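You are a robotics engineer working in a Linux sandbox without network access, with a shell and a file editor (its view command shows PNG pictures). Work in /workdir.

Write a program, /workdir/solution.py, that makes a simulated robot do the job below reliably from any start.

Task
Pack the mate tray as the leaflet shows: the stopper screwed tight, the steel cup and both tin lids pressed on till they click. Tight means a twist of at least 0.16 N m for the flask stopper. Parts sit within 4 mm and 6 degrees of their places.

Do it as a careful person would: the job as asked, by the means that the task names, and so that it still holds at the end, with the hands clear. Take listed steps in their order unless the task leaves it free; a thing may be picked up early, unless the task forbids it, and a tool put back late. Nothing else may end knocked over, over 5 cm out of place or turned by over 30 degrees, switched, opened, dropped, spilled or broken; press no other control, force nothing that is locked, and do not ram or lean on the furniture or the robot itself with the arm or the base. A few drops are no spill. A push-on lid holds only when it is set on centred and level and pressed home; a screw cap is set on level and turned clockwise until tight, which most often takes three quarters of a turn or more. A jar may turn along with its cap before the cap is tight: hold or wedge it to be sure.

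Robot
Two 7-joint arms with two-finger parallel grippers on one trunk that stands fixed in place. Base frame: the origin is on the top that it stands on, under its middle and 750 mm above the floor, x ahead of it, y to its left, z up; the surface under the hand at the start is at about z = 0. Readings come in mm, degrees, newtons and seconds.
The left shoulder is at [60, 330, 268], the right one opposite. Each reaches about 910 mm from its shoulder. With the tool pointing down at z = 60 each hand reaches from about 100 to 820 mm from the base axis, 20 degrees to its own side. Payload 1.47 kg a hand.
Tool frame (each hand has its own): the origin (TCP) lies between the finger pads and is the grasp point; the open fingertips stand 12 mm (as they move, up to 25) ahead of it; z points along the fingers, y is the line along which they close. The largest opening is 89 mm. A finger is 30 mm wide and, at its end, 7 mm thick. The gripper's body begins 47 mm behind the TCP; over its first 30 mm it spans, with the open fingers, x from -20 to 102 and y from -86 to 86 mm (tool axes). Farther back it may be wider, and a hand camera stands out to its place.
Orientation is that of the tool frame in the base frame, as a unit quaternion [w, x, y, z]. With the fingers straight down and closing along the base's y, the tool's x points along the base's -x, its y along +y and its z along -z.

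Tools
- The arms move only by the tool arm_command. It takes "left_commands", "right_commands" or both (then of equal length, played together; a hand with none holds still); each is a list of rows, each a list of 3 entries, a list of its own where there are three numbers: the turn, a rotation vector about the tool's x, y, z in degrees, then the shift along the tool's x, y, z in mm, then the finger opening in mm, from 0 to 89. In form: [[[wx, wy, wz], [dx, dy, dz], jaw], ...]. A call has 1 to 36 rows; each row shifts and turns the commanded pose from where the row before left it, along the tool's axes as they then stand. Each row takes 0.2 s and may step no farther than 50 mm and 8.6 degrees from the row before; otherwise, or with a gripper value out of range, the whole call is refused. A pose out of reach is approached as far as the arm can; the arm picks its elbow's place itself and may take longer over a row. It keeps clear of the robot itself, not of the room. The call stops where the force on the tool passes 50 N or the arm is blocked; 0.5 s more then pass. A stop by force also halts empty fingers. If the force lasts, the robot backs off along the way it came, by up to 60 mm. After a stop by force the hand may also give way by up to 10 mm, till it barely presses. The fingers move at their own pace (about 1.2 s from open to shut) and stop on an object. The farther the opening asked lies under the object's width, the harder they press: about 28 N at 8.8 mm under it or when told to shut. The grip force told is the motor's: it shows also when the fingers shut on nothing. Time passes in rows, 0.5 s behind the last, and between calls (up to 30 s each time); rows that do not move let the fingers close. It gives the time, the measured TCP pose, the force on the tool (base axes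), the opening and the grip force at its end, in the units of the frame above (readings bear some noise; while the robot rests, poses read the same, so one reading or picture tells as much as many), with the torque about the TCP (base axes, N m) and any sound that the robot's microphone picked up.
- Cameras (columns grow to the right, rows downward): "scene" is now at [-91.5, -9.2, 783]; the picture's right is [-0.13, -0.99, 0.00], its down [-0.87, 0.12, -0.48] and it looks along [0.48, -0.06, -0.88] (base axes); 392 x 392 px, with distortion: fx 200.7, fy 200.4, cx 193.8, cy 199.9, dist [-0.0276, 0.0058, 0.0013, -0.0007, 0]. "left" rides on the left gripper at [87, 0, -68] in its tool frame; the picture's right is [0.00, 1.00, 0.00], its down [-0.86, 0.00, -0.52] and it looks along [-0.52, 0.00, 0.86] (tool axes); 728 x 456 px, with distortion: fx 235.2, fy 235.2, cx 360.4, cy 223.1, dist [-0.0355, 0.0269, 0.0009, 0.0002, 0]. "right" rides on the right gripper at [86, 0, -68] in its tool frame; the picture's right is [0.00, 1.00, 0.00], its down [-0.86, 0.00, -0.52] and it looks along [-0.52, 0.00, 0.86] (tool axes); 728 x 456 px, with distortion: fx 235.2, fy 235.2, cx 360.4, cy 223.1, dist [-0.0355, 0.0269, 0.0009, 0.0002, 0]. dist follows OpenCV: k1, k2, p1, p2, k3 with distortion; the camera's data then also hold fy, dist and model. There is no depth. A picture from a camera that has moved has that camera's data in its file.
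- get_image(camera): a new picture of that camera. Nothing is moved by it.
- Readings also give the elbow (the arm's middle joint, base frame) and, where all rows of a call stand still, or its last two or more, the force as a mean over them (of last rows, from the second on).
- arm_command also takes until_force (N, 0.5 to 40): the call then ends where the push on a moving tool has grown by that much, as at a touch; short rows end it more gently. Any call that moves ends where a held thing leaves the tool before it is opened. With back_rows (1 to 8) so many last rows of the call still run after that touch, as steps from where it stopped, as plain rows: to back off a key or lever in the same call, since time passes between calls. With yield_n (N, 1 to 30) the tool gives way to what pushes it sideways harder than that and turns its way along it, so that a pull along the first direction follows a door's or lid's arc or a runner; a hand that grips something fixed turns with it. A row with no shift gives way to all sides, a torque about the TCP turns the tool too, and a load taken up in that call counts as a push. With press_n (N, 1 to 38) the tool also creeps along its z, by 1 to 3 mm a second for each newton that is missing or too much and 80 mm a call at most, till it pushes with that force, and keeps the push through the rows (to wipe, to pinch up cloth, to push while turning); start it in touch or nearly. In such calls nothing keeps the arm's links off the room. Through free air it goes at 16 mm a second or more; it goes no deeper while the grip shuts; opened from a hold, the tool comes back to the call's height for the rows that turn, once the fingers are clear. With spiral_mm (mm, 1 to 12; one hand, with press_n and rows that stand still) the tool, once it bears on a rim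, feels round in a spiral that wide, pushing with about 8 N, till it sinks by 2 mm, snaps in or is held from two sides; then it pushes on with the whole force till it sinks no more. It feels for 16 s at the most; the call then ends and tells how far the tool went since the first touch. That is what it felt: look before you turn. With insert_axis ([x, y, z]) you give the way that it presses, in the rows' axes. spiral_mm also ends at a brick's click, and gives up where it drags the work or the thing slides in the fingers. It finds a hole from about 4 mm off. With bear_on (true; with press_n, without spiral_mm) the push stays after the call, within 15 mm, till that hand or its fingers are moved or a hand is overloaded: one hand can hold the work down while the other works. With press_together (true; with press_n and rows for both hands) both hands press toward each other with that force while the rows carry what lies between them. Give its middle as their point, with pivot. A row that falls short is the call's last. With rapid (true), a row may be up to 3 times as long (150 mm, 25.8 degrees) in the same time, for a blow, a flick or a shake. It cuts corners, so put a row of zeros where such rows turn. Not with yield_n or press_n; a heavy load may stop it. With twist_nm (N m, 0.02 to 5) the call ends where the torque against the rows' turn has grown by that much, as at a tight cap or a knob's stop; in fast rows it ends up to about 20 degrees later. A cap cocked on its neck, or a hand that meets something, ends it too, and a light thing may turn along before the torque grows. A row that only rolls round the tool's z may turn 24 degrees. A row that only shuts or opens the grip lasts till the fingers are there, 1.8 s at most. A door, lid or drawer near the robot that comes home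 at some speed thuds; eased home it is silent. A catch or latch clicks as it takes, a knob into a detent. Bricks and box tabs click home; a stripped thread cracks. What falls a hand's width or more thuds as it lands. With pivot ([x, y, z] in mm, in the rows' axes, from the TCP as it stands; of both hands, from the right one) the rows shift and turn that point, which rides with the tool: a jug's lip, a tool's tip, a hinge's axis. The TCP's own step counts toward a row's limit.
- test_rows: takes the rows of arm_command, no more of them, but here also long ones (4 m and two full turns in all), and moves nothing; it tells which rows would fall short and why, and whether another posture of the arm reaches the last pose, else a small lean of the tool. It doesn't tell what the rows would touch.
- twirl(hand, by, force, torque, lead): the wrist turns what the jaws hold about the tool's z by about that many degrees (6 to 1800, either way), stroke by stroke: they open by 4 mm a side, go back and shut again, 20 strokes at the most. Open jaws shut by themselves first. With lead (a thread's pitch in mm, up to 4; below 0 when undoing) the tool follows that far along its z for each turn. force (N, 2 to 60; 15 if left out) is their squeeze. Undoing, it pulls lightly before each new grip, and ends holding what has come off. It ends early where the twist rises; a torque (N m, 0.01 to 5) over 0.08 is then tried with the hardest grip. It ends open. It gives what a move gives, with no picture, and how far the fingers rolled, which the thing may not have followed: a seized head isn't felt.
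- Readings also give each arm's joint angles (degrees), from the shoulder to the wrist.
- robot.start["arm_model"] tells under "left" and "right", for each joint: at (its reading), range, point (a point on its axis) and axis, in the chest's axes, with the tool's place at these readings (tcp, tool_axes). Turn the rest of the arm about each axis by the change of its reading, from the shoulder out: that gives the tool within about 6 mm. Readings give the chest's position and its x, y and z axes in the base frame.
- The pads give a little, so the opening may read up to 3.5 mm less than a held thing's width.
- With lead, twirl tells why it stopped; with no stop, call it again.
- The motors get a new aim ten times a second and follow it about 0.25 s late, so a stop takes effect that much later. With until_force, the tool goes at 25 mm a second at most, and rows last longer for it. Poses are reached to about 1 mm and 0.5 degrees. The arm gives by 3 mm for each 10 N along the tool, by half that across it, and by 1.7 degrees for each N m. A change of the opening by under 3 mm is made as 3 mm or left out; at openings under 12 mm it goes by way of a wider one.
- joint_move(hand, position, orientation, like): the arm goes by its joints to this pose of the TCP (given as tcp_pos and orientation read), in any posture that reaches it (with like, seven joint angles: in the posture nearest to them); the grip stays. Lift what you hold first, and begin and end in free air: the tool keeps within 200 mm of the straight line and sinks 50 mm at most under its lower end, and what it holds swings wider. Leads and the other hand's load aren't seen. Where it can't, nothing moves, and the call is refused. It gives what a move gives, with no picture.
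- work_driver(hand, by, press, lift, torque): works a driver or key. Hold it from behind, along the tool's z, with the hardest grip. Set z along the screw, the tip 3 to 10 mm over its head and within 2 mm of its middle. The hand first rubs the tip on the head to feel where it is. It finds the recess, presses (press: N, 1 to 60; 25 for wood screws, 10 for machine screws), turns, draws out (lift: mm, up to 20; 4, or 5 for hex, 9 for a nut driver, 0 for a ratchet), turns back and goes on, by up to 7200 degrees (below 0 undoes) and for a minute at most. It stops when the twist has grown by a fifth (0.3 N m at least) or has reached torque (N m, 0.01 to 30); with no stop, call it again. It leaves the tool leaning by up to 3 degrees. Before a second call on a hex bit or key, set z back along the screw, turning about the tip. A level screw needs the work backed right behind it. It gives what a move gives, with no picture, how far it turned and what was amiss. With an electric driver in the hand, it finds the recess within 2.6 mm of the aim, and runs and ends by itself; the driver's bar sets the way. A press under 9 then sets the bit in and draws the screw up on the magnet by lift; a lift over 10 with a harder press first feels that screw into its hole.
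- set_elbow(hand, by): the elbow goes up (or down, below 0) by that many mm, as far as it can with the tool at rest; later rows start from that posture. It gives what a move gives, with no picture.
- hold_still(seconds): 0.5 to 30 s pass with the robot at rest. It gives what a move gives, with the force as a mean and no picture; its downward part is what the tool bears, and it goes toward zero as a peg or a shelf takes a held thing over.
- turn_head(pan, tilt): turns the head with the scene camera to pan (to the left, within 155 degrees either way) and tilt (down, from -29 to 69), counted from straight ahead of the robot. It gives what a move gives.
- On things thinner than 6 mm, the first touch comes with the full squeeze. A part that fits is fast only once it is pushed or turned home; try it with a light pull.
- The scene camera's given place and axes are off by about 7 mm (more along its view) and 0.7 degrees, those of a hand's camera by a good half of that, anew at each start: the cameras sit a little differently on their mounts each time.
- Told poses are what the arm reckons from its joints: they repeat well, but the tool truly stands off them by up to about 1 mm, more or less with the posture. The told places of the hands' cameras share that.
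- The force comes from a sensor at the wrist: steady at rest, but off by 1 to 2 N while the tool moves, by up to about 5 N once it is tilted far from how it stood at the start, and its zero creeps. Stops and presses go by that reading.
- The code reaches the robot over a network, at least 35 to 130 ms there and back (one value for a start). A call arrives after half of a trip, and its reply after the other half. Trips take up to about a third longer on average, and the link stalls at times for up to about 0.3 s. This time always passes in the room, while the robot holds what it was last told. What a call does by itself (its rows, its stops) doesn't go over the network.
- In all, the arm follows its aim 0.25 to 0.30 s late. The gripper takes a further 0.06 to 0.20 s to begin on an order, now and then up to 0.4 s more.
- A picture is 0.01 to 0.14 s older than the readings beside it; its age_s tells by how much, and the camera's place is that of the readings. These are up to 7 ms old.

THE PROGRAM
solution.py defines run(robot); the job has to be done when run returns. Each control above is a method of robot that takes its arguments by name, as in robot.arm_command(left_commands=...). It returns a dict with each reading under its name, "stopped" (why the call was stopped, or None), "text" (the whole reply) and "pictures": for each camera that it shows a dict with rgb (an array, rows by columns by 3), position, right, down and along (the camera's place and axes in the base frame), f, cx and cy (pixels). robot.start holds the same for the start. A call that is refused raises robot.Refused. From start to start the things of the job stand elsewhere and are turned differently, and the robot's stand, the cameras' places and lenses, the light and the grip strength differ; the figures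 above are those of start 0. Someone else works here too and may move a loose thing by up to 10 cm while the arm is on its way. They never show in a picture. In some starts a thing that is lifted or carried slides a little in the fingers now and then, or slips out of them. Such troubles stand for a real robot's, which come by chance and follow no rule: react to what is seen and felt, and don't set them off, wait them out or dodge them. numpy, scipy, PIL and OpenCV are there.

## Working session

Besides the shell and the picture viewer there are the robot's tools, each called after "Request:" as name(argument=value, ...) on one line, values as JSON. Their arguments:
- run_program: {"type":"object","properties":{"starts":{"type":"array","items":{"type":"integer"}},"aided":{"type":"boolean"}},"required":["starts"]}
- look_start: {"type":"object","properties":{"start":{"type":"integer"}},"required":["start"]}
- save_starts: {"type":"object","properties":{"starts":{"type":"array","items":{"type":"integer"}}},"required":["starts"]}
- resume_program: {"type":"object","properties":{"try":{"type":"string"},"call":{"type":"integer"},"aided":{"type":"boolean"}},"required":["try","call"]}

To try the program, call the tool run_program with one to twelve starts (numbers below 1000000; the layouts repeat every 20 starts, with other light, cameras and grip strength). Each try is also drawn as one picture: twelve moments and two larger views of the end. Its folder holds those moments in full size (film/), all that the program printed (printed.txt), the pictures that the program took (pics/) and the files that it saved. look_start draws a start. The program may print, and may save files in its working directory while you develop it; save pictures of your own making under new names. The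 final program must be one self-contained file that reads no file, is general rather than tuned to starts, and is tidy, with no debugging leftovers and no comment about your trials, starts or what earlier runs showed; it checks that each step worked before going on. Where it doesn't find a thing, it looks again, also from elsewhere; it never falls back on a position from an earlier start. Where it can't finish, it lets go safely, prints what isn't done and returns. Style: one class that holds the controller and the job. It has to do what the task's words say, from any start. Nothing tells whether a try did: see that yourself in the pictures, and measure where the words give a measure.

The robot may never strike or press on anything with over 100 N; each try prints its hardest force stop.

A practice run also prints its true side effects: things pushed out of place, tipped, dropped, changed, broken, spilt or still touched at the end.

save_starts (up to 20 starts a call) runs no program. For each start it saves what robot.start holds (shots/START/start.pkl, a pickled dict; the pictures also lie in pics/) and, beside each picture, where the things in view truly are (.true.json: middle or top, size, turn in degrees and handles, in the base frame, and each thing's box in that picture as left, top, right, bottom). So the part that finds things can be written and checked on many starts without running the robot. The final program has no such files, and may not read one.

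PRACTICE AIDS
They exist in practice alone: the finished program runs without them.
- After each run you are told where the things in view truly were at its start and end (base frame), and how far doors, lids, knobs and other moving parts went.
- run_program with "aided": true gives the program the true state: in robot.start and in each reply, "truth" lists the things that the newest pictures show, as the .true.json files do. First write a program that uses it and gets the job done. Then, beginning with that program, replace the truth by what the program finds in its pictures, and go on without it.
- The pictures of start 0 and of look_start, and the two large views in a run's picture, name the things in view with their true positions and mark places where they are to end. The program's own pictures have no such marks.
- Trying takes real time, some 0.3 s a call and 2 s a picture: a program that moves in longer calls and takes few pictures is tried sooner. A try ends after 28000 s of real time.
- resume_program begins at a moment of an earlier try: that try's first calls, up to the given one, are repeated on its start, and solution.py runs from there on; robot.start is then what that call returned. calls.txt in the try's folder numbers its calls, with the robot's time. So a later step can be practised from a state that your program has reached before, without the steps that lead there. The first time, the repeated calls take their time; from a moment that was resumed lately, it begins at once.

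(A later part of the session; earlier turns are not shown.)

```bash
cd /workdir && cat src/4_seeing.py src/5_finding.py; cat tools/build.py
```

```text
# ---------------------------------------------------------------- measuring by edges

MOUNT_LEEWAY = (2.0, 2.0, 5.0, 0.6, 0.6, 0.6)


def view_of(picture, hand, screens):
    """A picture with its camera; screens are the (shape, pose) of the robot's parts in front of it."""
    told = pose_from(picture["position"], [picture["right"], picture["down"], picture["along"]])
    image = cv2.GaussianBlur(picture["rgb"].astype(np.float32), (0, 0), 0.7)
    across, down = (cv2.Sobel(image, -1, *order) / 8 for order in ((1, 0), (0, 1)))
    slopes = np.dstack([(across * across).sum(2), (across * down).sum(2), (down * down).sum(2)])
    return Record(hand=hand, told=told, camera=told, image=image, slopes=slopes, screens=screens,
                  lens=(picture["f"], picture["fy"], picture["cx"], picture["cy"], *picture["dist"]))


def in_picture(view, pixels):
    height, width = view.image.shape[:2]
    return ((pixels > 5) & (pixels < (width - 6, 0.88 * height))).all(-1)


def in_sight(view, points, places, own=None):
    """Which points the picture shows, with neither the robot nor a thing in front of them."""
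    eye = view.camera[:3, 3]
    seen = in_picture(view, project(view.lens, view.camera, points))
    screens = [(solids, place, 2.0) for solids, place in view.screens]
    screens += [(SHAPES[name].solids, place, -0.8 if name == own else 1.5) for name, place in places.items()]
    for solids, place, grow in screens:
        if seen.any():
            back = inverse(place)
            seen[seen] = ~hidden_by(solids, apply(back, eye), apply(back, points[seen]), grow)
    return seen


def edges_seen(view, name, places):
    """A thing's edges that a picture shows, in the base frame."""
    model, place = SHAPES[name], places[name]
    eye = apply(inverse(place), view.camera[:3, 3])
    outlines = belly_edges if name == "gourd" else flank_edges
    edges = np.vstack(model.edges + [edge for flank in model.flanks for edge in outlines(flank, eye)])
    if model.hollow and eye[2] < -0.3 * np.linalg.norm(eye):
        edges = np.vstack(hollow_edges(model.hollow, eye))
    if "divider" in name:
        for side in (-8, 8):  # a face that is only grazed shows no edges of its own
            edges = edges[~hidden_by(model.solids, eye + (0, side, 0), edges[:, :3], -0.1)]
    edges = np.c_[apply(place, edges[:, :3]), edges[:, 3:] @ place[:3, :3].T]
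    return edges[in_sight(view, edges[:, :3], places, name)]


def without_edges(view, places, but):
    """The view with the edges of all things but one blotted out, so that they aren't taken for that one's."""
    slopes = view.slopes.copy()
    for name in places:
        if name != but and SHAPES[name].edges:
            for pixel in project(view.lens, view.camera, edges_seen(view, name, places)[:, :3]):
                cv2.circle(slopes, np.rint(pixel).astype(int).tolist(), 3, (0, 0, 0), -1)
    return Record(**{**vars(view), "slopes": slopes})


def trace(view, points, directions):
    """The pixels of edge points, and the edge's direction in the picture."""
    pixels = project(view.lens, view.camera, points)
    along = project(view.lens, view.camera, points + 0.5 * directions) - pixels
    return pixels, along / (np.linalg.norm(along, axis=-1, keepdims=True) + 1e-9)


def lattice(spans, pitches):
    """All shifts and turns within the spans, at these pitches."""
    steps = [np.arange(-(span // pitch), span // pitch + 1) * pitch for span, pitch in zip(spans, pitches)]
    return np.stack(np.meshgrid(*steps), -1).reshape(-1, 6)


def best_shift(views, name, places, pivot, shifts):
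    """A thing's pose after that one of the shifts with which its edges best cover those in the pictures."""
    moves = pivot @ np.array([pose(*shift) for shift in shifts]) @ inverse(pivot)
    scores = -0.1 * np.linalg.norm(shifts, axis=1)
    for view in views:
        edges = edges_seen(view, name, places)
        if len(edges):
            edges = edges[::len(edges) // 150 + 1]
            turns = moves[:, :3, :3].transpose(0, 2, 1)
            pixels, along = trace(view, edges[:, :3] @ turns + moves[:, None, :3, 3], edges[:, 3:] @ turns)
            xx, xy, yy = np.moveaxis(sample(view.slopes, pixels), -1, 0)
            u, v = np.moveaxis(along, -1, 0)
            lengthwise = np.maximum(xx * u * u + 2 * xy * u * v + yy * v * v, 0)
            crosswise = np.sqrt(np.maximum(xx + yy - lengthwise, 0))
            scores += np.maximum((crosswise - 2 * np.sqrt(lengthwise)) / (crosswise + 10), 0).sum(1)
    return moves[scores.argmax()] @ places[name]


def match_edges(view, edges, reach):
    """Where the picture has the edges: each point's offset, whether there is an edge, and how
    the offset changes as the point moves. Offsets are in pixels, or near the camera in 0.7 mm."""
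    pixels, along = trace(view, edges[:, :3], edges[:, 3:])
    unit = np.maximum(0.7 * view.lens[0] / apply(inverse(view.camera), edges[:, :3])[:, 2:], 1)
    normal = along[:, ::-1] * (-1, 1) * unit
    steps = np.arange(-reach - 0.5, reach + 0.51, 0.25)
    probes = pixels[:, None] + steps[:, None] * normal[:, None]
    strip = sum(sample(view.image, probes + side * along[:, None]) for side in (-1, 0, 1)) / 3
    contrast = np.linalg.norm(strip[:, 4:] - strip[:, :-4], axis=2)
    peak, top = contrast.argmax(1), contrast.max(1)
    near = np.abs(np.arange(contrast.shape[1]) - peak[:, None]) <= np.minimum(
        np.minimum(peak, contrast.shape[1] - 1 - peak), 4)[:, None]
    weights = np.maximum(contrast - 0.8 * top[:, None], 0) * near + 1e-9
    offsets = weights @ steps[2:-2] / weights.sum(1)
    blotted = sample(view.slopes, (pixels + offsets[:, None] * normal)[None])[0].sum(1) == 0
    found = (peak > 0) & (peak < contrast.shape[1] - 1) & (top > 5) & ~blotted
    gains = np.stack([((project(view.lens, view.camera, edges[:, :3] + 0.1 * axis) - pixels) * normal).sum(1)
                      for axis in np.eye(3)], 1) / (0.1 * unit ** 2)
    return offsets, found, gains


def leverage(pivot, points, gains):
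    """How the offsets change with a shift and a turn about the pivot's axes."""
    local = gains @ pivot[:3, :3]
    return np.c_[local, np.radians(np.cross(apply(inverse(pivot), points), local))]


def fit_edges(views, places, loose, reaches=(2.5, 2, 1.5, 1.5), mounts=None):
    """Moves things in `places` till their edges lie on those in the pictures.

    loose gives for each of them a pivot and how far it may be off about the pivot's
    axes. With mounts, the cameras' seats on the hands are fitted too. Returns for each
    thing how many edge points are in sight and what share of them the pictures confirm.
    """
    keys = list(loose) + list(mounts or ())
    leeway = np.concatenate([loose[key][1] if key in loose else MOUNT_LEEWAY for key in keys]) + 1e-4
    columns = {key: slice(6 * index, 6 * index + 6) for index, key in enumerate(keys)}
    total = np.zeros(len(leeway))
    for reach in reaches:
        slopes, offsets, weights = [np.zeros((0, len(total)))], [np.zeros(0)], [np.zeros(0)]
        counts = {name: np.zeros(2) for name in loose}
        for view in views:
            for name, (pivot, _) in loose.items():
                edges = edges_seen(view, name, places)
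                if len(edges) < 6:
                    continue
                offset, found, gains = match_edges(view, edges, reach)
                counts[name] += len(edges), (found & (np.abs(offset) < 0.8)).sum()
                slope = np.zeros((len(edges), len(total)))
                slope[:, columns[name]] = leverage(pivot, edges[:, :3], gains)
                if view.hand in columns:
                    slope[:, columns[view.hand]] = -leverage(view.camera, edges[:, :3], gains)
                slopes.append(slope[found])
                offsets.append(offset[found])
                weights.append(np.full(found.sum(), 8 * min(1, 60 / len(edges))))
        slopes, offsets, weights = np.vstack(slopes), np.concatenate(offsets), np.concatenate(weights)
        step = np.zeros(len(total))
        for scale in (reach, reach / 2, reach / 4, reach / 4):
            weighted = slopes.T * (weights / (1 + ((offsets - slopes @ step) / scale) ** 2))
            step = np.linalg.solve(weighted @ slopes + np.diag(leeway ** -2.0),
                                   weighted @ offsets - total / leeway ** 2)
        total += step
        for name, (pivot, _) in loose.items():
            places[name] = pivot @ pose(*step[columns[name]]) @ inverse(pivot) @ places[name]
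        for hand in mounts or ():
            mounts[hand] = mounts[hand] @ pose(*step[columns[hand]])
            for view in views:
                view.camera = view.told @ mounts[view.hand]
    return {name: (seen, confirmed / max(seen, 1)) for name, (seen, confirmed) in counts.items()}


# ---------------------------------------------------------------- finding by colours

# Each colour's middle and spread, in the terms of tints_of.
COLOURS = {
    "table": ((0.0, 0.0, -0.28), (0.025, 0.03, 0.19)),
    "black": ((-0.1, 0.15, -1.3), (0.08, 0.12, 0.55)),
    "blue": ((-0.26, 0.4, -0.8), (0.09, 0.11, 0.45)),
    "brass": ((0.11, -0.6, -0.35), (0.11, 0.22, 0.5)),
    "carton": ((0.25, -0.33, -0.4), (0.05, 0.06, 0.4)),
    "cherry": ((0.29, 0.0, -0.5), (0.09, 0.13, 0.45)),
    "green": ((-0.52, -0.25, -0.5), (0.14, 0.14, 0.45)),
    "label": ((-0.08, 0.11, 0.1), (0.09, 0.09, 0.4)),
    "leaf": ((-0.2, -0.2, -0.25), (0.04, 0.05, 0.3)),
    "orange": ((0.24, -0.33, -0.7), (0.06, 0.1, 0.35)),
    "pale": ((0.04, -0.1, 0.0), (0.05, 0.09, 0.5)),
    "red": ((0.7, 0.12, -0.4), (0.14, 0.14, 0.45)),
    "shaded": ((0.25, 0.02, -1.05), (0.13, 0.15, 0.4)),
    "steel": ((-0.15, 0.24, 0.15), (0.05, 0.07, 0.4)),
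    "teal": ((-0.56, 0.24, -0.5), (0.16, 0.09, 0.4)),
    "white": ((-0.16, 0.23, 0.35), (0.04, 0.05, 0.25)),
    "yellow": ((0.11, -0.88, -0.3), (0.07, 0.22, 0.4)),
}
WHOLE_TABLE = (-60, -720), (720, 720)


def area_around(place, reach):
    return np.add(place[:2, 3], [[-reach], [reach]])


def table_colour(views):
    """The table's colour in one camera's pictures."""
    points = np.array([(x, y, 0.0) for x in range(120, 481, 15) for y in range(-390, 391, 15)])
    return np.median(np.vstack([sample(view.image, project(view.lens, view.camera, points)[None])[0]
                                [in_sight(view, points, {})] for view in views]), axis=0)


def tints_of(image, table):
    """A picture's red and blue against its green, and its brightness, all measured from the table's nearby."""
    tints = cv2.transform(np.log((image + 6) / (table + 6)), np.array([[1, -1, 0], [0, -1, 1], [1 / 3] * 3]))
    coarse, around = tints[4::8, 4::8], 0
    for _ in range(3):
        bare = colour_map(coarse - around, "table")[..., None]
        sums = cv2.GaussianBlur(np.dstack([coarse * bare, bare]), (0, 0), 8)
        around = sums[..., :3] / (sums[..., 3:] + 0.01)
    return tints - cv2.resize(around, image.shape[1::-1])


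def colour_map(tints, colour):
    """How much each pixel is of that colour, from 0 to 1."""
    middle, spread = np.float32(COLOURS[colour])
    misfit = cv2.transform(tints, np.c_[np.diag(1 / spread), -middle / spread])
    share = 1 / (1 + cv2.pow(dot(misfit, misfit) / 7, 3))
    return share if colour in ("table", "label") else share * (1 - colour_map(tints, "table"))


def clear_map(view, places):
    """Which pixels show neither the robot nor one of these things."""
    height, width = view.image.shape[:2]
    fx, fy, cx, cy, *distortion = view.lens
    pixels = np.stack(np.meshgrid(np.arange(2.0, width, 4), np.arange(2.0, height, 4)), -1)
    rays = cv2.undistortPoints(pixels.reshape(-1, 1, 2), np.array([[fx, 0, cx], [0, fy, cy], [0, 0, 1]]),
                               np.array(distortion))[:, 0]
    rays = np.c_[rays, np.ones(len(rays))] @ view.camera[:3, :3].T
    ends = view.camera[:3, 3] + rays * (view.camera[2, 3] / np.maximum(-rays[:, 2:], 0.1))
    return cv2.resize(np.float32(in_sight(view, ends, places)).reshape(pixels.shape[:2]), (width, height))


def likeness(views, maps, spots, poses):
    """How well the pictures show each colour at its spots, for a thing at each of the poses."""
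    shares, counts = [], []
    for colour, local in spots.items():
        points = local[:, :3] @ poses[:, :3, :3].transpose(0, 2, 1) + poses[:, None, :3, 3]
        facings = local[:, 3:] @ poses[:, :3, :3].transpose(0, 2, 1)
        sums = np.zeros((len(poses), 2))
        for view, pixels in zip(views, maps[colour]):
            rays = view.camera[:3, 3] - points
            distance = np.sqrt(dot(rays, rays))
            weights = np.maximum(dot(rays, facings) / distance, 0) * np.minimum(400 / distance, 1) ** 2
            sums += (weights[:, None] @ sample(pixels, project(view.lens, view.camera, points)))[:, 0]
        matching, seen = sums.T / (60 * len(local))
        shares.append((matching + 0.2) / (seen + 1) + 0.03)
        counts.append(seen / (seen + 1) + 1e-3 if counts else np.ones(len(poses)))
    return np.exp(np.average(np.log(shares), axis=0, weights=counts))


def freedom_of(name, level):
    """How far a thing may be shifted and turned for each mm that its outline moves.

    One that is known to rest in a level pose can only slide and spin.
    """
    model = SHAPES[name]
    if level is None:
        return np.r_[1, 1, 1, np.full(3, 60 / np.linalg.norm(model.high - model.middle))]
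    reach = np.linalg.norm(level[:2, :3] * (model.high - model.middle))
    return np.r_[1, 1, 0, 0, 0, 60 / reach if model.repeat or abs(level[2, 2]) < 0.5 else 0]


def scatter(poses, pivot, shifts):
    """The poses, each shifted and turned about a point of the thing."""
    moved = poses.copy()
    moved[:, :3, :3] = Rotation.from_rotvec(shifts[:, 3:], degrees=True).as_matrix() @ poses[:, :3, :3]
    moved[:, :3, 3] += shifts[:, :3] + (poses - moved)[:, :3, :3] @ pivot
    return moved


def guesses(name, area, fallen, random, count=1000):
    """Random poses in the area: upright, or anyhow but mostly flat on some side."""
    poses = np.tile(np.eye(4), (count, 1, 1))
    poses[:, :2, 3] = random.uniform(*area, (count, 2))
    if fallen:
        tips = Rotation.from_rotvec(random.normal(0, 0.7, (count, 3)) * random.random((count, 1)) ** 3)
        poses[:, :3, :3] = (tips * Rotation.create_group("O")[random.integers(24, size=count)]).as_matrix()
    if fallen or SHAPES[name].repeat:
        turns = Rotation.from_rotvec(np.outer(random.uniform(-np.pi, np.pi, count), (0, 0, 1)))
        poses[:, :3, :3] = turns.as_matrix() @ poses[:, :3, :3]
    return poses


def height_map(places):
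    """The tops of the things, at 2 mm a pixel; rows run along y."""
    heights = np.zeros((1000, 1000), np.float32)
    outlines = [apply(place, skin_of([solid], 12)) for name, place in places.items() if SHAPES[name].spots
                for solid in SHAPES[name].solids]
    for points in sorted(outlines, key=lambda each: each[:, 2].max()):
        cv2.fillConvexPoly(heights, cv2.convexHull(np.int32(points[:, :2] / 2 + 500.5)), float(points[:, 2].max()))
    return cv2.erode(heights, None)


def drop(name, poses, heights):
    """Lowers a part at each of the poses till it touches something; tells how likely it is to stay like that."""
    model = SHAPES[name]
    points = model.skin @ poses[:, :3, :3].transpose(0, 2, 1) + poses[:, None, :3, 3]
    poses[:, 2, 3] += (sample(heights, points[..., :2] / 2 + 500) - points[..., 2]).max(1)
    return np.exp(((model.high - model.middle).min() - np.ptp(points[..., 2], axis=1) / 2) / 150)


def levelled(name, place, heights):
    """The nearest pose in which a part lies level on a side or an end."""
    up, middle = place[2, :3], apply(place, SHAPES[name].middle)
    side = up * ((1, 1, 0) if "divider" not in name and abs(up[2]) < 0.7 else np.abs(up) == np.abs(up).max())
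    turn = Rotation.align_vectors([(0, 0, 1)], [place[:3, :3] @ side])[0].as_rotvec(degrees=True)
    poses = (pose(*middle, *turn) @ pose(*-middle) @ place)[None]
    drop(name, poses, heights)
    return poses[0]


def resting(name, place, others):
    """How well a part at this pose rests on the table or on the other things without tipping, from 0 to 1."""
    model, things = SHAPES[name], [(SHAPES[other], where) for other, where in others.items()]
    skin = apply(place, model.skin)
    gap = min(skin[:, 2].min(), max(room_around(model, place, things), 0))
    gaps = np.min([skin[:, 2]] + [distance_to(other.solids, apply(inverse(where), skin)) for other, where in things], 0)
    sides = (skin - apply(place, model.middle)) @ dots(1, 0)[:, :3].T
    unsupported = (np.maximum(gaps, 0)[:, None] + np.maximum(sides, 0)).min(0).max()
    return (0.6 + 0.4 / (1 + (unsupported / 6) ** 4)) / (1 + (gap / 5) ** 4)


def distinct(name, poses, scores, count):
    """The best of the poses that are clearly different from each other."""
    model = SHAPES[name]
    probes = np.array([(0, 0, 0), (0, 0, model.high[2]), (model.high[0] if model.repeat else 0, 0, 0)])
    points = probes @ poses[:, :3, :3].transpose(0, 2, 1) + poses[:, None, :3, 3]
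    if model.repeat == 180:
        points[:, 2] = np.abs(points[:, 2] - points[:, 0])
    left, chosen = np.argsort(-scores)[:3000], []
    while len(left) and len(chosen) < count:
        chosen.append(left[0])
        apart = (points[left] - points[left[0]]).reshape(len(left), -1)
        left = left[dot(apart, apart) > 30 ** 2]
    return poses[chosen], scores[chosen]


def search(views, tables, name, spots, area, known, heights=None):
    """The poses in the area at which the pictures best show a thing's colours, with their scores.

    With a map of heights, the thing may have fallen on them anyhow.
    """
    def rate(poses):
        return (drop(name, poses, heights) if fallen else 1) * likeness(views, maps, spots, poses)

    random, maps, fallen = np.random.default_rng(len(views)), {colour: [] for colour in spots}, heights is not None
    for view in views:
        tints, clear = tints_of(view.image, tables[view.hand]), 255 * clear_map(view, known)
        for colour in spots:
            maps[colour].append(np.uint8(np.dstack([colour_map(tints, colour) * clear, clear])))
    count = (2 + int(np.prod(np.diff(area, axis=0)) / 40000)) * (5 if fallen else 1)
    batches = [guesses(name, area, fallen, random) for _ in range(count)]
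    scores = np.concatenate([rate(poses) for poses in batches])
    poses, scores = distinct(name, np.vstack(batches), scores, 100)
    freedom = freedom_of(name, None if fallen else pose())
    for spread, count in ((12, 50), (9, 25), (6, 12), (4, 8), (3, 6), (2, 4), (1, 4)):
        shifts = random.normal(0, spread, (len(poses), 3000 // max(len(poses), 20), 6)) * freedom
        shifts[:, 0] = 0
        poses = scatter(poses.repeat(shifts.shape[1], 0), SHAPES[name].middle, shifts.reshape(-1, 6))
        poses, scores = distinct(name, poses, rate(poses), count + 4 * fallen)
    return poses, likeness(views, maps, spots, poses)


def refine(views, name, places, level):
    """Moves a thing that was found by its colours onto its edges; tells what share of them is confirmed."""
    random, freedom = np.random.default_rng(0), freedom_of(name, places[name] if level else None)
    for spread in (4, 3, 2, 1.5, 1):
        pivot = pose(*apply(places[name], SHAPES[name].middle))
        places[name] = best_shift(views, name, places, pivot,
                                  np.vstack([np.zeros(6), random.normal(0, spread, (300, 6))]) * freedom)
    seen, share = fit_edges(views, places, {name: (pivot, 2 * freedom)})[name]
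    return share * min(seen / 60, 1)
import sys,glob
files=sorted(glob.glob('/workdir/src/[0-9]*.py'))
code=''.join(open(f).read() for f in files)
if len(sys.argv)>1: code+='\n\n'+open('/workdir/dev/'+sys.argv[1]+'.py').read()
for a in sys.argv[2:]: code=code.replace('\n'+a.split('=')[0]+'=','\n'+a+' #',1)
open('/workdir/solution.py','w').write(code); print(len(code.splitlines()),'lines')
```

```bash
cd /workdir && ls; ls runs 2>/dev/null | tail -15; cat dev/aided.py | head -150; cat tools/res.sh tools/endcheck.py
```

```text
dev
pics
runs
shots
solution.py
src
start0
tools
v
045_start102
045_start103
045_start104
045_start105
045_start106
045_start107
045_start108
045_start109
045_start110
045_start97
col.pkl
fall.pkl
held.pkl
mount0.pkl
set.pkl
exec(open('/workdir/dev/common.py').read())
BACK={v:k for k,v in NAMES.items()}
class Dev(MateTrayPacker):
    def vs(s,name,T):
        t=s.robot.truth.get(BACK.get(name,name))
        if not t: return None
        if t['tilt']>3: return np.round(apply(T,SHAPES[name].middle)-t['centre'],1).tolist(),'tilt %.0f/%.0f'%(lean_of(T),t['tilt'])
        P=poses([t])[name]; return np.round(T[:3,3]-P[:3,3],1).tolist(),round(wrap(yaw_of(T)-yaw_of(P),SHAPES[name].repeat or 1e-9))
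    def look(s,hand):
        v=super().look(hand); p=dict(s.robot.pics.pop()); p['png']=cv2.imencode('.png',p.pop('rgb'))[1]
        pickle.dump(dict(pic=p,hand=hand,tool=s.tool(hand),opening=s.now[hand+'_opening'],places=dict(s.places),seats=dict(s.seats),tables=dict(s.tables),held=s.held and dict(vars(s.held)),mounts=dict(s.mounts),truth=dict(s.robot.truth),step=s.step,packed=list(s.packed),now={k:v for k,v in s.now.items() if k not in('pictures','text','truth')}),s.looks); s.looks.flush(); s.nl+=1
        return v
    def measure(s,views,name,*a):
        r=super().measure(views,name,*a)
        log('  measure',name,'look',s.nl-1,'moved',six(inverse(s.places[name])@r[0]),'seen %d share %.2f'%r[1:],'vs truth',s.vs(name,r[0])); return r
    def sightings(s,views,name,area,fallen):
        r=list(super().sightings(views,name,area,fallen))
        if s.step!='survey': log('  find',name,'fallen' if fallen else 'standing','look',s.nl-1,[('%.2f %.2f'%(e.colours,e.edges),s.vs(name,e.place)) for e in r])
        return r
    def measure_held(s,view):
        old=s.held.pose; r=super().measure_held(view); P=pose(z=12)
        log('  held',s.held.name,'look',s.nl-1,'moved',six(inverse(P)@s.held.pose@inverse(old)@P),r,'vs truth',s.vs(s.held.name,s.tool(s.held.hand)@s.held.pose)); return r
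    def find(s,views,name,*a,**k):
        r=super().find(views,name,*a,**k)
        if s.step!='survey': log('  find result',name,r,r and s.vs(name,s.places[name]))
        return r
    def push(s,plan):
        log('  NUDGE',plan.hand,np.round(plan.first[:3,3]),np.round(plan.last[:3,3])); super().push(plan)
    def hand_over(s,plan):
        log('  HANDOVER cost %.1f'%plan.cost,six(plan.place)); super().hand_over(plan)
    def sink(s,home,depth):
        r=super().sink(home,depth); log('  short by %.1f'%(s.tool(s.held.hand)[2,3]-home[2,3]),s.held.name,r,s.now[s.held.hand+'_ft_torque']); return r
    def take(s,plan):
        log('  PLAN',plan.name,plan.hand,'cost %.1f'%plan.cost,'lean %.0f'%lean_of(s.places[plan.name]@inverse(plan.pose)@DOWN),'grip %.0f'%lean_of(plan.pose@DOWN),np.round(s.places[plan.name][:3,3])); super().take(plan)
        if plan.name in s.drops: s.drop(plan,s.drops.pop(plan.name))
    def drop(s,plan,how):
        hand,name=plan.hand,plan.name; rnd=np.random.default_rng(int(abs(s.robot.start['right_tcp_pos'][0])*10)+len(name)+SEED)
        if how=='toss':
            rnd=s.rnd; a=rnd.uniform(0,6.28); m=rnd.uniform(35,80); how=(rnd.uniform(50,190),m*np.cos(a),m*np.sin(a))
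        if how=='any': how=rnd.choice(['lift','carry'])
        if how=='lift': s.move(hand,raised(s.aims[hand],rnd.uniform(0,25))@pose(*rnd.normal(0,2,2),0,*rnd.normal(0,4,2)))
        elif how=='carry':
            s.rise(hand); a=s.angles(hand); b=angles_for(s.arms[hand],s.aloft(hand,plan.goal@inverse(plan.pose),s.held)); u=rnd.uniform(0,.8)
            s.swing_to(hand,posture(s.arms[hand],a+u*(b-a))[0]@pose(0,0,0,*rnd.normal(0,5,2)))
        else:
            spot=s.free_spots(name)[0]; s.travel(hand,raised(spot,how[0]+130)@pose(rz=yaw_of(s.scene()[name]))@inverse(plan.pose)); 
            with suppress(RuntimeError): s.move(hand,s.aims[hand]@pose(rx=how[1],ry=how[2]))
            g=s.aims[hand]
            while apply(g@s.held.pose,SHAPES[name].skin)[:,2].min()>how[0] and s.room(raised(g,-10),89,s.held)>25: g=raised(g,-10)
            with suppress(RuntimeError): s.move(hand,g)
        log('DROP',name,how); s.play(hand,[[*STILL,min(s.held.width+12,89)]]); s.call('hold_still',seconds=2.0); raise RuntimeError('test drop')
    def touch_top(s,h,n):
        r=super().touch_top(h,n); log('  top of',n,'%.1f'%r); return r
    def report(s,t): log('TROUBLE',s.step,t); ONLY or print(s.step,':',str(t)[:90])
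    def keep(s,tag):
        log('KEEP',tag,'call',s.robot.n); s.t=s.now['time_s']; s.states[tag]=pickle.dumps({k:v for k,v in vars(s).items() if k in('t','places','mounts','jaws','held','packed','arms','aims','seats','tables','calibrated','attempt','failures','clicked')}); pickle.dump(s.states,open('states.pkl','wb'))
    def pack(s,name):
        if name in s.packed or ONLY and name not in ONLY: return True
        if TOSS:
            s.rnd=np.random.default_rng(int(abs(s.robot.start['right_tcp_pos'][0])*10)+len(name)+SEED)
            for i in range(TOSS):
                s.step=name; log('==',name,s.now['time_s']); s.keep(name+str(i)); s.drops[name]='toss'; r=super().pack(name); log('RESULT',name,r,s.robot.truth[BACK.get(name,name)]['tilt']); print(name,r)
                if not r:
                    with suppress(RuntimeError): s.get_clear()
                    return not s.held
                s.packed.remove(name)
            return True
        if STOP and list(STEPS).index(name)>list(STEPS).index(STOP): raise Exception('stop')
        s.step=name; log('==',name,s.now['time_s']); s.keep(name); r=super().pack(name)
        if ONLY: log('RESULT',name,r); print(name,r)
        if ONLY and not r:
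            try: s.get_clear()
            except RuntimeError: pass
            if s.held: return False
        return r or bool(ONLY)
    def stow(s,name):
        if TOSS: h=s.held.hand; s.set_aside(); s.look(h); return
        super().stow(name)
    def recover(s,name):
        s.keep('recover%d'%s.robot.n); super().recover(name)
    def survey(s):
        if RESUME:
            import glob
            C=[(t,pickle.loads(b)) for f in glob.glob('/workdir/runs/%s*/states.pkl'%RESUME) for t,b in pickle.load(open(f,'rb')).items()]
            tag,st=min(C,key=lambda c: sum(np.abs(c[1]['aims'][h]-s.tool(h)).max() for h in OTHER)+abs(c[1].get('t',s.now['time_s'])-s.now['time_s'])+(sum(np.abs(c[1]['arms'][h].base-s.arms[h].base).max() for h in OTHER)>1)*0); log('RESUME',tag); vars(s).update(st)
            if tag.startswith('recover'): s.step=[n for n in STEPS if n not in s.packed and (not ONLY or n in ONLY)][0]; s.recover(s.step)
            return
        r=super().survey(); log({h:six(T) for h,T in s.mounts.items()}); log({n:(s.vs(n,s.places[n]),round(float(r[n][1]),2)) for n in r})
RESUME=None
STOP=None
ONLY=None
SEED=0
TOSS=0
DROPS={}
def run(robot):
    robot.start.setdefault('arm_model',pickle.load(open('/workdir/shots/0/start.pkl','rb'))['arm_model'])
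    d=Dev(Spy(robot)); d.looks=open('looks.pkl','wb'); d.nl=0; d.states={}; d.step='survey'; d.robot.handled=lambda: d.held and d.held.name; d.robot.hand=lambda: d.held.hand; d.drops=dict(DROPS)
    try: d.run()
    except Exception as e:
        import traceback; log(traceback.format_exc()); print('ERR',d.step,repr(e))
    import resource; log('END packed',len(d.packed),'cpu %.0f'%time.process_time(),'MB',resource.getrusage(0).ru_maxrss//1024)
#!/bin/bash
# res.sh runprefix : drop-test summary
for r in /workdir/runs/$1*; do echo "### $(basename $r)"; grep -aE "^DROP|^RESULT|TROUBLE|find result|HANDOVER|NUDGE|PLAN|^END|Error" $r/log.txt | grep -av "test drop" | sed 's/TROUBLE [a-z]* *[a-z]* the/! /; s/, /,/g; s/find result/f/; s/; the commanded pose.*//; s/^ *//' | cut -c1-${W:-120}; done
exec(open('/workdir/tools/show.py').read())
for r in sorted(glob.glob('/workdir/runs/%s*'%sys.argv[1])):
    Ls=load(r.split('/')[-1]); P=poses(Ls[-1]['truth'].values()); T={NAMES.get(k,k):t for k,t in Ls[-1]['truth'].items()}; out=[]
    for n,(host,seat,_) in STEPS.items():
        D=inverse(P[host]@seat)@P[n]; y=wrap(yaw_of(D),SHAPES[n].repeat or 1e-9)
        if np.linalg.norm(D[:3,3])>2.5 or abs(y)>3.5 or T[n]['tilt']>2: out.append('%s %s y%.0f t%d'%(n,D[:3,3].round(1),y,T[n]['tilt']))
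    print(r[-12:],' | '.join(out))
```

```bash
cd /workdir && awk '/== pale divider/,/== gourd/' runs/045_start107/log.txt | grep -aE "==|short by|TROUBLE|held |PLAN" | cut -c1-170
```

```text
== pale divider 98.3
  PLAN pale divider left cost 2.0 lean 0 grip 0 [290.  51.   6.]
  held pale divider look 20 moved [-0.1, 1.0, -0.0, 0.2, -0.0, -0.2] True vs truth ([-0.1, 1.4, 0.2], 0)
  held pale divider look 21 moved [-0.0, 0.2, 0.0, -0.1, -0.0, -0.1] True vs truth ([-0.3, 1.0, 0.1], 0)
  short by -0.1 pale divider True [-0.1, 0.0, 0.03]
== blue divider 190.5
  PLAN blue divider left cost 4.2 lean 0 grip 0 [330.  56.   6.]
  held blue divider look 29 moved [0.1, -0.0, -0.0, -0.2, 0.0, 0.1] True vs truth ([-1.1, 0.3, 5.9], 0)
  held blue divider look 30 moved [0.0, -0.1, 0.0, 0.1, 0.0, 0.1] True vs truth ([-1.1, 0.4, 6.0], 0)
  short by 33.1 blue divider False [-0.08, -0.09, 0.0]
  held blue divider look 31 moved [0.0, 0.1, 0.0, 0.1, 0.0, 0.0] True vs truth ([-1.2, 0.3, 6.5], 0)
  short by 17.8 blue divider False [0.02, 0.02, 0.0]
  held blue divider look 32 moved [-0.0, 0.2, 0.0, 0.2, -0.0, -0.0] True vs truth ([-0.8, 0.1, 6.5], 0)
  short by 33.9 blue divider False [-0.08, 0.0, 0.01]
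  held blue divider look 33 moved [-0.0, 0.0, -0.0, -0.0, 0.0, 0.0] True vs truth ([-1.0, 0.4, 6.2], 0)
  short by 32.8 blue divider False [-0.09, -0.04, -0.03]
  held blue divider look 34 moved [0.0, -0.4, 0.0, 0.0, 0.0, -0.0] True vs truth ([-0.7, 1.0, 6.4], 0)
  short by 31.9 blue divider False [-0.07, -0.03, 0.01]
  held blue divider look 35 moved [0.0, 0.4, 0.0, 0.0, 0.0, 0.0] True vs truth ([-0.8, 0.3, 6.6], 0)
  short by 37.9 blue divider False [-0.08, -0.07, -0.03]
  held blue divider look 36 moved [-0.1, -0.4, -0.0, 0.0, -0.0, -0.0] True vs truth ([-0.8, -0.0, 6.5], 0)
  short by 35.0 blue divider False [-0.19, -0.05, 0.01]
  held blue divider look 37 moved [0.0, 0.3, 0.0, -0.0, 0.0, 0.0] True vs truth ([-0.5, 0.4, 6.4], 0)
  short by 39.6 blue divider False [-0.14, -0.07, 0.0]
  held blue divider look 38 moved [-0.0, -0.1, 0.0, 0.0, -0.0, -0.0] True vs truth ([-0.5, 0.6, 5.2], 0)
  short by 35.6 blue divider False [-0.12, -0.04, 0.0]
TROUBLE blue divider the blue divider doesn't go into the tray
  held blue divider look 42 moved [0.0, 0.7, -0.0, -0.2, 0.0, 0.1] True vs truth ([0.5, -1.3, 4.0], 'tilt 0/4')
  held blue divider look 43 moved [0.0, 0.1, 0.0, 0.1, 0.0, 0.0] True vs truth ([0.1, -1.1, 3.5], 'tilt 0/4')
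  short by 7.0 blue divider False [-0.06, -0.05, -0.01]
  held blue divider look 44 moved [0.0, -0.5, 0.0, 0.0, 0.0, -0.0] True vs truth ([0.2, -0.6, 3.0], 'tilt 0/4')
  short by 6.5 blue divider False [-0.11, -0.03, -0.01]
  held blue divider look 45 moved [0.1, 0.1, 0.0, 0.1, 0.1, -0.0] True vs truth ([0.4, -0.5, 7.0], 0)
  short by 6.7 blue divider False [-0.15, -0.12, 0.02]
  held blue divider look 46 moved [0.0, -0.1, -0.0, 0.1, 0.0, -0.0] True vs truth ([0.0, -0.8, 3.3], 'tilt 0/4')
  short by 17.5 blue divider False [-0.09, -0.09, 0.0]
  held blue divider look 47 moved [0.0, 0.2, 0.0, 0.2, -0.0, -0.1] True vs truth ([0.2, -0.5, -3.0], 'tilt 0/4')
  short by 10.4 blue divider False [-0.17, -0.06, -0.01]
  held blue divider look 48 moved [0.0, 0.4, 0.0, 0.3, -0.0, -0.1] True vs truth ([0.5, -1.1, 0.6], 0)
  short by -0.1 blue divider True [-0.09, -0.08, -0.01]
  PLAN blue divider right cost 4.7 lean 0 grip 0 [330.  56.   6.]
  held blue divider look 55 moved [0.0, 0.4, 0.0, 0.1, 0.0, -0.1] True vs truth ([0.6, -1.3, 7.3], 0)
  held blue divider look 56 moved [0.0, 0.2, -0.0, 0.1, 0.0, -0.1] True vs truth ([0.8, -1.3, 7.0], 0)
  short by 32.7 blue divider False [-0.1, -0.03, -0.02]
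  held blue divider look 57 moved [0.1, 0.2, 0.0, -0.1, 0.0, 0.0] True vs truth ([0.9, -0.5, 3.4], 'tilt 0/4')
  short by 19.0 blue divider False [-0.28, -0.1, 0.03]
  held blue divider look 58 moved [0.0, -0.1, -0.0, 0.1, 0.0, 0.0] True vs truth ([0.6, -0.8, 3.4], 'tilt 0/4')
  short by 34.6 blue divider False [-0.1, 0.02, -0.02]
  held blue divider look 59 moved [0.0, -0.2, -0.0, -0.1, 0.0, 0.0] True vs truth ([0.6, -0.3, 3.8], 'tilt 0/4')
  short by 33.2 blue divider False [-0.14, 0.02, -0.02]
  held blue divider look 60 moved [0.0, -0.1, -0.0, 0.1, 0.0, -0.0] True vs truth ([0.7, -1.2, 3.1], 'tilt 0/4')
  short by 33.7 blue divider False [-0.14, -0.01, -0.01]
  held blue divider look 61 moved [0.0, 0.2, 0.0, -0.2, 0.0, 0.0] True vs truth ([0.5, -0.2, 3.3], 'tilt 0/4')
  short by 24.1 blue divider False [-0.12, 0.0, -0.02]
  held blue divider look 62 moved [0.0, 0.1, 0.0, 0.0, 0.0, 0.0] True vs truth ([0.6, -0.4, 3.2], 'tilt 0/4')
  short by 34.4 blue divider False [-0.14, -0.03, -0.01]
  held blue divider look 63 moved [0.0, -0.0, -0.0, 0.0, 0.0, -0.0] True vs truth ([0.9, -0.6, 2.7], 'tilt 0/4')
  short by 41.6 blue divider False [-0.13, -0.02, -0.02]
  held blue divider look 64 moved [0.0, 0.0, -0.0, 0.1, 0.0, 0.1] True vs truth ([1.2, -0.9, 3.1], 'tilt 0/4')
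  short by 34.3 blue divider False [-0.12, -0.02, -0.02]
TROUBLE blue divider the blue divider doesn't go into the tray
  held blue divider look 68 moved [0.0, -0.2, 0.0, -0.1, 0.0, -0.0] True vs truth ([0.7, -2.2, 10.1], 'tilt 0/12')
TROUBLE blue divider the right hand fell short: stopped in row 35 (right hand): the force on the tool changed by as much as was asked; the commanded pose now lies on the 
  held blue divider look 72 moved [0.0, 0.2, 0.0, 0.1, 0.0, -0.0] True vs truth ([1.1, -2.5, 8.8], 'tilt 0/10')
  held blue divider look 73 moved [0.0, -0.2, -0.0, 0.0, -0.0, 0.0] True vs truth ([0.3, -2.5, 8.8], 'tilt 0/10')
  short by 15.1 blue divider False [-0.15, 0.0, -0.01]
  held blue divider look 74 moved [0.0, 0.1, -0.0, 0.1, 0.0, -0.1] True vs truth ([1.2, -0.9, 3.4], 'tilt 1/7')
  short by 10.8 blue divider False [-0.21, 0.0, -0.01]
  held blue divider look 75 moved [0.0, 0.0, -0.0, 0.1, 0.0, -0.0] True vs truth ([0.9, -1.1, 3.6], 'tilt 0/8')
  short by 10.0 blue divider False [-0.13, -0.02, -0.03]
  held blue divider look 76 moved [0.1, -0.1, -0.0, 0.1, 0.0, -0.0] True vs truth ([0.9, -1.0, 3.3], 'tilt 1/7')
  short by 13.0 blue divider False [-0.15, -0.05, -0.01]
  held blue divider look 77 moved [-0.0, 0.2, 0.0, 0.0, -0.0, -0.0] True vs truth ([0.3, -0.9, 1.2], 'tilt 0/7')
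  short by -2.9 blue divider True [-0.09, -0.01, -0.02]
  PLAN blue divider left cost 8.0 lean 25 grip 25 [330.  55.   6.]
  held blue divider look 84 moved [-0.2, -0.3, -0.1, 0.3, -0.1, 0.1] True vs truth ([-0.8, 0.8, 0.3], 0)
  held blue divider look 85 moved [-0.1, 0.5, -0.1, 0.0, -0.0, -0.0] True vs truth ([-0.8, 0.5, -0.3], 0)
  short by 32.7 blue divider False [-0.1, -0.01, 0.0]
  held blue divider look 86 moved [0.1, -0.1, 0.0, 0.1, -0.0, 0.0] True vs truth ([-1.0, 0.6, 0.6], 0)
  short by 5.9 blue divider True [-0.12, 0.02, -0.01]
== gourd 700.2
```

```bash
cd /workdir && for r in runs/045_* runs/039_*; do echo -n "$(basename $r): "; awk '/== pale divider/,/== gourd/' $r/log.txt | grep -aE "short by" | awk '{printf "%s%s ", substr($4,1,1), $3}'; echo; done
```

```text
045_start100: p-0.4 b-0.2 
045_start101: p-0.3 b-0.2 
045_start102: p-0.1 b0.1 
045_start103: p0.4 b0.3 
045_start104: p-0.0 b0.0 
045_start105: p34.7 p32.7 p34.9 p34.5 p34.6 p31.0 p33.7 p11.4 b0.0 
045_start106: p-0.1 b33.0 b33.8 b-0.5 
045_start107: p-0.1 b33.1 b17.8 b33.9 b32.8 b31.9 b37.9 b35.0 b39.6 b35.6 b7.0 b6.5 b6.7 b17.5 b10.4 b-0.1 b32.7 b19.0 b34.6 b33.2 b33.7 b24.1 b34.4 b41.6 b34.3 b15.1 b10.8 b10.0 b13.0 b-2.9 b32.7 b5.9 
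045_start108: p0.2 b-0.1 
045_start109: p0.2 b0.6 
045_start110: p32.4 p34.3 p0.3 b13.9 b30.4 b33.8 b33.3 b52.0 b33.3 b42.3 b33.1 b27.7 b15.0 b10.9 b11.2 b4.2 b-0.4 
045_start97: p-0.2 b-0.2 
039_start88: p2.9 b-0.1 
039_start89: p-0.2 b0.0 
039_start90: p-0.0 b33.3 b34.4 b0.1 
039_start91: p0.1 b12.0 
039_start92: p0.1 b0.1 
039_start93: p6.3 b33.2 b0.1 
039_start94: p-0.1 b0.1 
039_start95: p-0.5 b-0.1 
039_start96: rarm_c p34.6 p31.7 p33.6 p32.5 p32.8 p32.5 p33.2 p35.5 p32.9 p24.1 p10.7 p10.6 p10.7 p10.5 p10.5 p10.6 p10.8 p10.7 p10.7 p-0.3 p-0.3 b32.4 b-0.2 
039_start97: p-0.3 b-0.2 
039_start98: p-0.0 b-0.1 
039_start99: p0.2 b33.0 b32.5 b32.8 b43.3 b21.2 b41.6 b34.7 b43.2 b35.1 b7.0 b4.5 b34.2 b35.0 b0.1 
```

```bash
cd /workdir && awk '/== blue divider/,/== gourd/' runs/045_start107/log.txt | grep -av "^  find" | sed -n 18,75p | cut -c1-210; cat dev/common.py | head -60
```

```text
   #112 228.0 arm_c l 4  [331.5, 33.3, 253.7] F [-0.5, 0.7, -0.2] Tz 0.0 o 4.0   
  SLIDE blue divider [ 0.8 -1.2  3.5] tilt 3 call 113
   #113 230.6 joint l   [243.0, -197.8, 252.9] F [-0.2, 0.7, -0.4] Tz 0.0 o 4.0   [68, 16, 4, 92, -1, 72, 11]
  held blue divider look 29 moved [0.1, -0.0, -0.0, -0.2, 0.0, 0.1] True vs truth ([-1.1, 0.3, 5.9], 0)
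  measure tray look 29 moved [-0.4, 0.0, -0.0, 0.0, 0.0, -0.0] seen 388 share 0.94 vs truth ([-0.9, 0.1, 0.0], 0)
   #116 238.6 arm_c l 27 {'until_force': 5} [242.8, -198.7, 118.0] F [-0.5, 0.5, -0.4] Tz 0.0 o 4.0   
  held blue divider look 30 moved [0.0, -0.1, 0.0, 0.1, 0.0, 0.1] True vs truth ([-1.1, 0.4, 6.0], 0)
  measure tray look 30 moved [0.0, -0.3, 0.0, -0.0, -0.0, -0.0] seen 316 share 0.91 vs truth ([-0.7, -0.1, 0.0], 0)
   #119 240.7 joint l   [242.0, -198.7, 114.5] F [-0.1, 0.7, -0.1] Tz 0.01 o 4.0   [69, 24, 2, 104, -1, 52, 11]
   #120 243.8 arm_c l 12 {'until_force': 5, 'yield_n': 1} [242.1, -199.1, 99.3] F [-0.2, 0.5, -0.2] Tz 0.0 o 4.0   
   #121 245.2 arm_c l 21 {'until_force': 3} [242.0, -199.2, 94.1] F [-0.7, 0.9, -0.7] Tz 0.0 o 4.0 stopped in row 4 (left hand): touch  
  short by 33.1 blue divider False [-0.08, -0.09, 0.0]
   #122 246.4 arm_c l 3  [241.8, -198.7, 119.6] F [-0.2, 0.6, -0.5] Tz 0.01 o 4.0   
  held blue divider look 31 moved [0.0, 0.1, 0.0, 0.1, 0.0, 0.0] True vs truth ([-1.2, 0.3, 6.5], 0)
  measure tray look 31 moved [-0.2, 0.1, 0.0, -0.0, 0.0, -0.0] seen 325 share 0.90 vs truth ([-1.0, -0.2, 0.0], 0)
   #125 248.5 joint l   [241.2, -197.5, 114.1] F [-0.1, 1.0, -0.2] Tz 0.01 o 4.0   [69, 24, 2, 105, -1, 51, 11]
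   #126 251.5 arm_c l 12 {'until_force': 5, 'yield_n': 1} [241.4, -197.8, 99.1] F [-0.3, 0.6, -0.2] Tz 0.01 o 4.0   
   #127 253.5 arm_c l 21 {'until_force': 3} [241.8, -197.9, 85.4] F [0.0, 0.5, -0.6] Tz 0.0 o 4.0 stopped in row 7 (left hand): touch  
   #128 254.5 arm_c l 2  [241.7, -197.9, 81.8] F [1.6, -3.3, 1.9] Tz 0.01 o 4.0   
   #129 255.6 arm_c l 2  [241.3, -197.4, 84.4] F [-0.3, 0.8, -0.2] Tz 0.0 o 4.0   
   #130 256.8 arm_c l 16 {'until_force': 3} [241.4, -197.7, 78.8] F [0.3, -1.3, -1.7] Tz 0.0 o 4.0 stopped in row 3 (left hand): touch  
  short by 17.8 blue divider False [0.02, 0.02, 0.0]
   #131 258.4 arm_c l 5  [241.1, -198.0, 119.8] F [-0.2, 0.2, -0.6] Tz 0.0 o 4.0   
  held blue divider look 32 moved [-0.0, 0.2, 0.0, 0.2, -0.0, -0.0] True vs truth ([-0.8, 0.1, 6.5], 0)
  measure tray look 32 moved [-0.2, 1.0, 0.0, 0.0, -0.0, -0.2] seen 324 share 0.88 vs truth ([-0.6, 0.6, 0.0], 0)
   #134 260.5 joint l   [242.0, -199.3, 114.3] F [-0.4, 0.5, 0.0] Tz 0.01 o 4.0   [68, 24, 3, 104, -2, 52, 11]
   #135 263.6 arm_c l 12 {'until_force': 5, 'yield_n': 1} [242.3, -199.2, 99.3] F [-0.4, 0.3, -0.1] Tz 0.01 o 4.0   
   #136 264.9 arm_c l 21 {'until_force': 3} [241.9, -198.8, 94.9] F [-0.1, 0.6, -0.3] Tz 0.01 o 4.0 stopped in row 4 (left hand): touch  
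  short by 33.9 blue divider False [-0.08, 0.0, 0.01]
   #137 266.1 arm_c l 3  [242.0, -198.6, 119.5] F [-0.3, 0.5, -0.5] Tz 0.0 o 4.0   
  held blue divider look 33 moved [-0.0, 0.0, -0.0, -0.0, 0.0, 0.0] True vs truth ([-1.0, 0.4, 6.2], 0)
  measure tray look 33 moved [0.1, -0.1, -0.0, 0.0, 0.0, 0.0] seen 315 share 0.89 vs truth ([-0.4, 0.6, 0.0], 0)
   #140 268.2 joint l   [240.9, -198.7, 114.0] F [-0.3, 0.4, -0.3] Tz 0.01 o 4.0   [68, 24, 4, 105, -2, 52, 11]
   #141 271.2 arm_c l 12 {'until_force': 5, 'yield_n': 1} [241.2, -198.5, 99.8] F [0.1, 0.8, -0.2] Tz -0.05 o 4.0   
   #142 272.7 arm_c l 21 {'until_force': 3} [241.2, -198.7, 93.8] F [0.0, 1.1, -0.1] Tz -0.03 o 4.0 stopped in row 4 (left hand): touch  
  short by 32.8 blue divider False [-0.09, -0.04, -0.03]
   #143 273.9 arm_c l 3  [240.9, -198.2, 119.5] F [-0.4, 0.6, -0.7] Tz 0.0 o 4.0   
  held blue divider look 34 moved [0.0, -0.4, 0.0, 0.0, 0.0, -0.0] True vs truth ([-0.7, 1.0, 6.4], 0)
  measure tray look 34 moved [0.0, 0.1, 0.0, -0.0, -0.0, -0.0] seen 325 share 0.91 vs truth ([-0.4, 0.7, 0.0], 0)
   #146 276.0 joint l   [242.5, -197.8, 114.2] F [-0.2, 0.6, -0.2] Tz 0.0 o 4.0   [67, 24, 4, 105, -2, 52, 11]
   #147 279.0 arm_c l 12 {'until_force': 5, 'yield_n': 1} [241.9, -197.6, 99.1] F [-0.5, 0.7, 0.1] Tz 0.0 o 4.0   
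   #148 280.6 arm_c l 21 {'until_force': 3} [241.8, -197.7, 92.9] F [-0.5, 0.8, -0.2] Tz 0.01 o 4.0 stopped in row 5 (left hand): touch  
  short by 31.9 blue divider False [-0.07, -0.03, 0.01]
   #149 281.8 arm_c l 3  [242.5, -197.6, 119.4] F [0.2, 0.1, -0.2] Tz 0.0 o 4.0   
  held blue divider look 35 moved [0.0, 0.4, 0.0, 0.0, 0.0, 0.0] True vs truth ([-0.8, 0.3, 6.6], 0)
  measure tray look 35 moved [-0.1, -0.2, -0.0, 0.0, 0.0, -0.0] seen 326 share 0.91 vs truth ([-0.4, 0.4, 0.0], 0)
   #152 283.9 joint l   [240.7, -196.2, 114.0] F [-0.6, 0.3, -0.2] Tz 0.0 o 4.0   [67, 24, 4, 105, -2, 51, 11]
   #153 286.9 arm_c l 12 {'until_force': 5, 'yield_n': 1} [240.7, -196.6, 100.3] F [0.1, 0.0, 1.4] Tz 0.01 o 4.0   
   #154 288.3 arm_c l 22 {'until_force': 3} [240.5, -196.4, 98.9] F [-0.1, 0.6, 0.1] Tz -0.03 o 4.0 stopped in row 4 (left hand): touch  
  short by 37.9 blue divider False [-0.08, -0.07, -0.03]
   #155 289.5 arm_c l 3  [240.3, -196.3, 119.9] F [0.0, 0.6, -0.4] Tz 0.0 o 4.0   
  held blue divider look 36 moved [-0.1, -0.4, -0.0, 0.0, -0.0, -0.0] True vs truth ([-0.8, -0.0, 6.5], 0)
  measure tray look 36 moved [0.1, 0.8, 0.0, -0.0, 0.0, -0.1] seen 327 share 0.90 vs truth ([-0.7, 0.2, 0.0], 0)
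   #158 291.6 joint l   [242.6, -199.6, 114.3] F [-0.3, 0.5, 0.1] Tz 0.0 o 4.0   [67, 24, 5, 104, -2, 52, 11]
   #159 294.6 arm_c l 12 {'until_force': 5, 'yield_n': 1} [242.1, -199.8, 99.6] F [-0.3, 0.3, -0.1] Tz 0.0 o 4.0   
   #160 296.0 arm_c l 21 {'until_force': 3} [242.4, -200.3, 96.0] F [-0.1, 0.9, 0.2] Tz 0.01 o 4.0 stopped in row 4 (left hand): touch  
  short by 35.0 blue divider False [-0.19, -0.05, 0.01]
   #161 297.2 arm_c l 3  [241.6, -199.6, 119.5] F [-0.3, 0.6, -0.3] Tz -0.01 o 4.0   
import pickle,time,os,json
NAMES={'mate tray':'tray','small gourd':'gourd','small yerba tin':'yerba tin','small sugar tin':'sugar tin','small flask':'flask','steel straw':'straw','straw brush':'brush','yerba tin lid':'yerba lid','sugar tin lid':'sugar lid','flask stopper':'stopper','steel cup':'cup','drilled block':'block','divider stand':'stand','cracker box':'carton'}
def poses(things):
    out={}
    for t in things:
        T=pose(*t['centre'][:2],t['foot_top_z'][0],0,0,t['yaw']); n=NAMES.get(t['name'],t['name'])
        out[n]=T@pose(0,1) if n=='straw' else T
    return out
LOG=open('log.txt','w')
def log(*a): print(*a,file=LOG,flush=True)
def six(T): return np.round(np.r_[T[:3,3],turn_of(T)],1).tolist()
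class Spy:
    def __init__(s,robot): s.r=robot; s.start=robot.start; s.Refused=robot.Refused; s.n=0; s.truth={}; s.pics=[]; s.inhand=None; s.note(robot.start)
    def note(s,r):
        if 'left_orientation' in r: s.last=r
        for t in r.get('truth') or []:
            o=s.truth.get(t['name']); n=NAMES.get(t['name'],t['name'])
            if o and n!=s.handled() and (np.abs(np.subtract(o['centre'],t['centre'])).max()>4 or abs(o['tilt']-t['tilt'])>4): log('  SHIFT',n,o['centre'],o['yaw'],'->',t['centre'],t['yaw'],'tilt',t['tilt'])
            s.truth[t['name']]=t
            if n==s.handled():
                h=s.hand(); w,x,y,z=s.last[h+'_orientation']; loc=Rotation.from_quat([x,y,z,w]).inv().apply(np.subtract(t['centre'],s.last[h+'_tcp_pos']))
                if s.inhand and s.inhand[:2]==(n,h) and np.abs(loc-s.inhand[2]).max()>2.5: log('  SLIDE',n,np.round(loc-s.inhand[2],1),'tilt',t['tilt'],'call',s.n)
                if not s.inhand or s.inhand[:2]!=(n,h) or np.abs(loc-s.inhand[2]).max()>2.5: s.inhand=n,h,loc
        if not s.handled(): s.inhand=None
    def handled(s): return None
    def __getattr__(s,k):
        def f(**a):
            s.n+=1
            try: r=getattr(s.r,k)(**a)
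            except s.r.Refused as e: log('   #%d'%s.n,k,'REFUSED',e); raise
            s.note(r)
            if k=='get_image': s.pics.append(r['pictures'][a['camera']]); return r
            h=a.get('hand') or ('left' if 'left_commands' in a else 'right')
            if k not in('hold_still','test_rows'):
                o={x:v for x,v in a.items() if 'commands' not in x and x not in('position','orientation','like','hand')}
                extra={x:v for x,v in r.items() if x not in s.start and x not in('pictures','text','truth') and 'allow' not in x and 'stopped' not in x and 'mean' not in x and 'stops so' not in x}
                log('   #%d %.1f'%(s.n,r['time_s']),k[:5],h[0],len(a.get(h+'_commands',[])) or '',o or '',r[h+'_tcp_pos'],'F',r[h+'_ft_force'],'Tz',r[h+'_ft_torque'][2],'o',r[h+'_opening'],(r['stopped'] or '').split(';')[0].replace('the force on the tool changed by as much as was asked','touch'),extra or '', np.round(r[h+'_joint angles']).astype(int).tolist() if k=='joint_move' else '')
            return r
        return f
```

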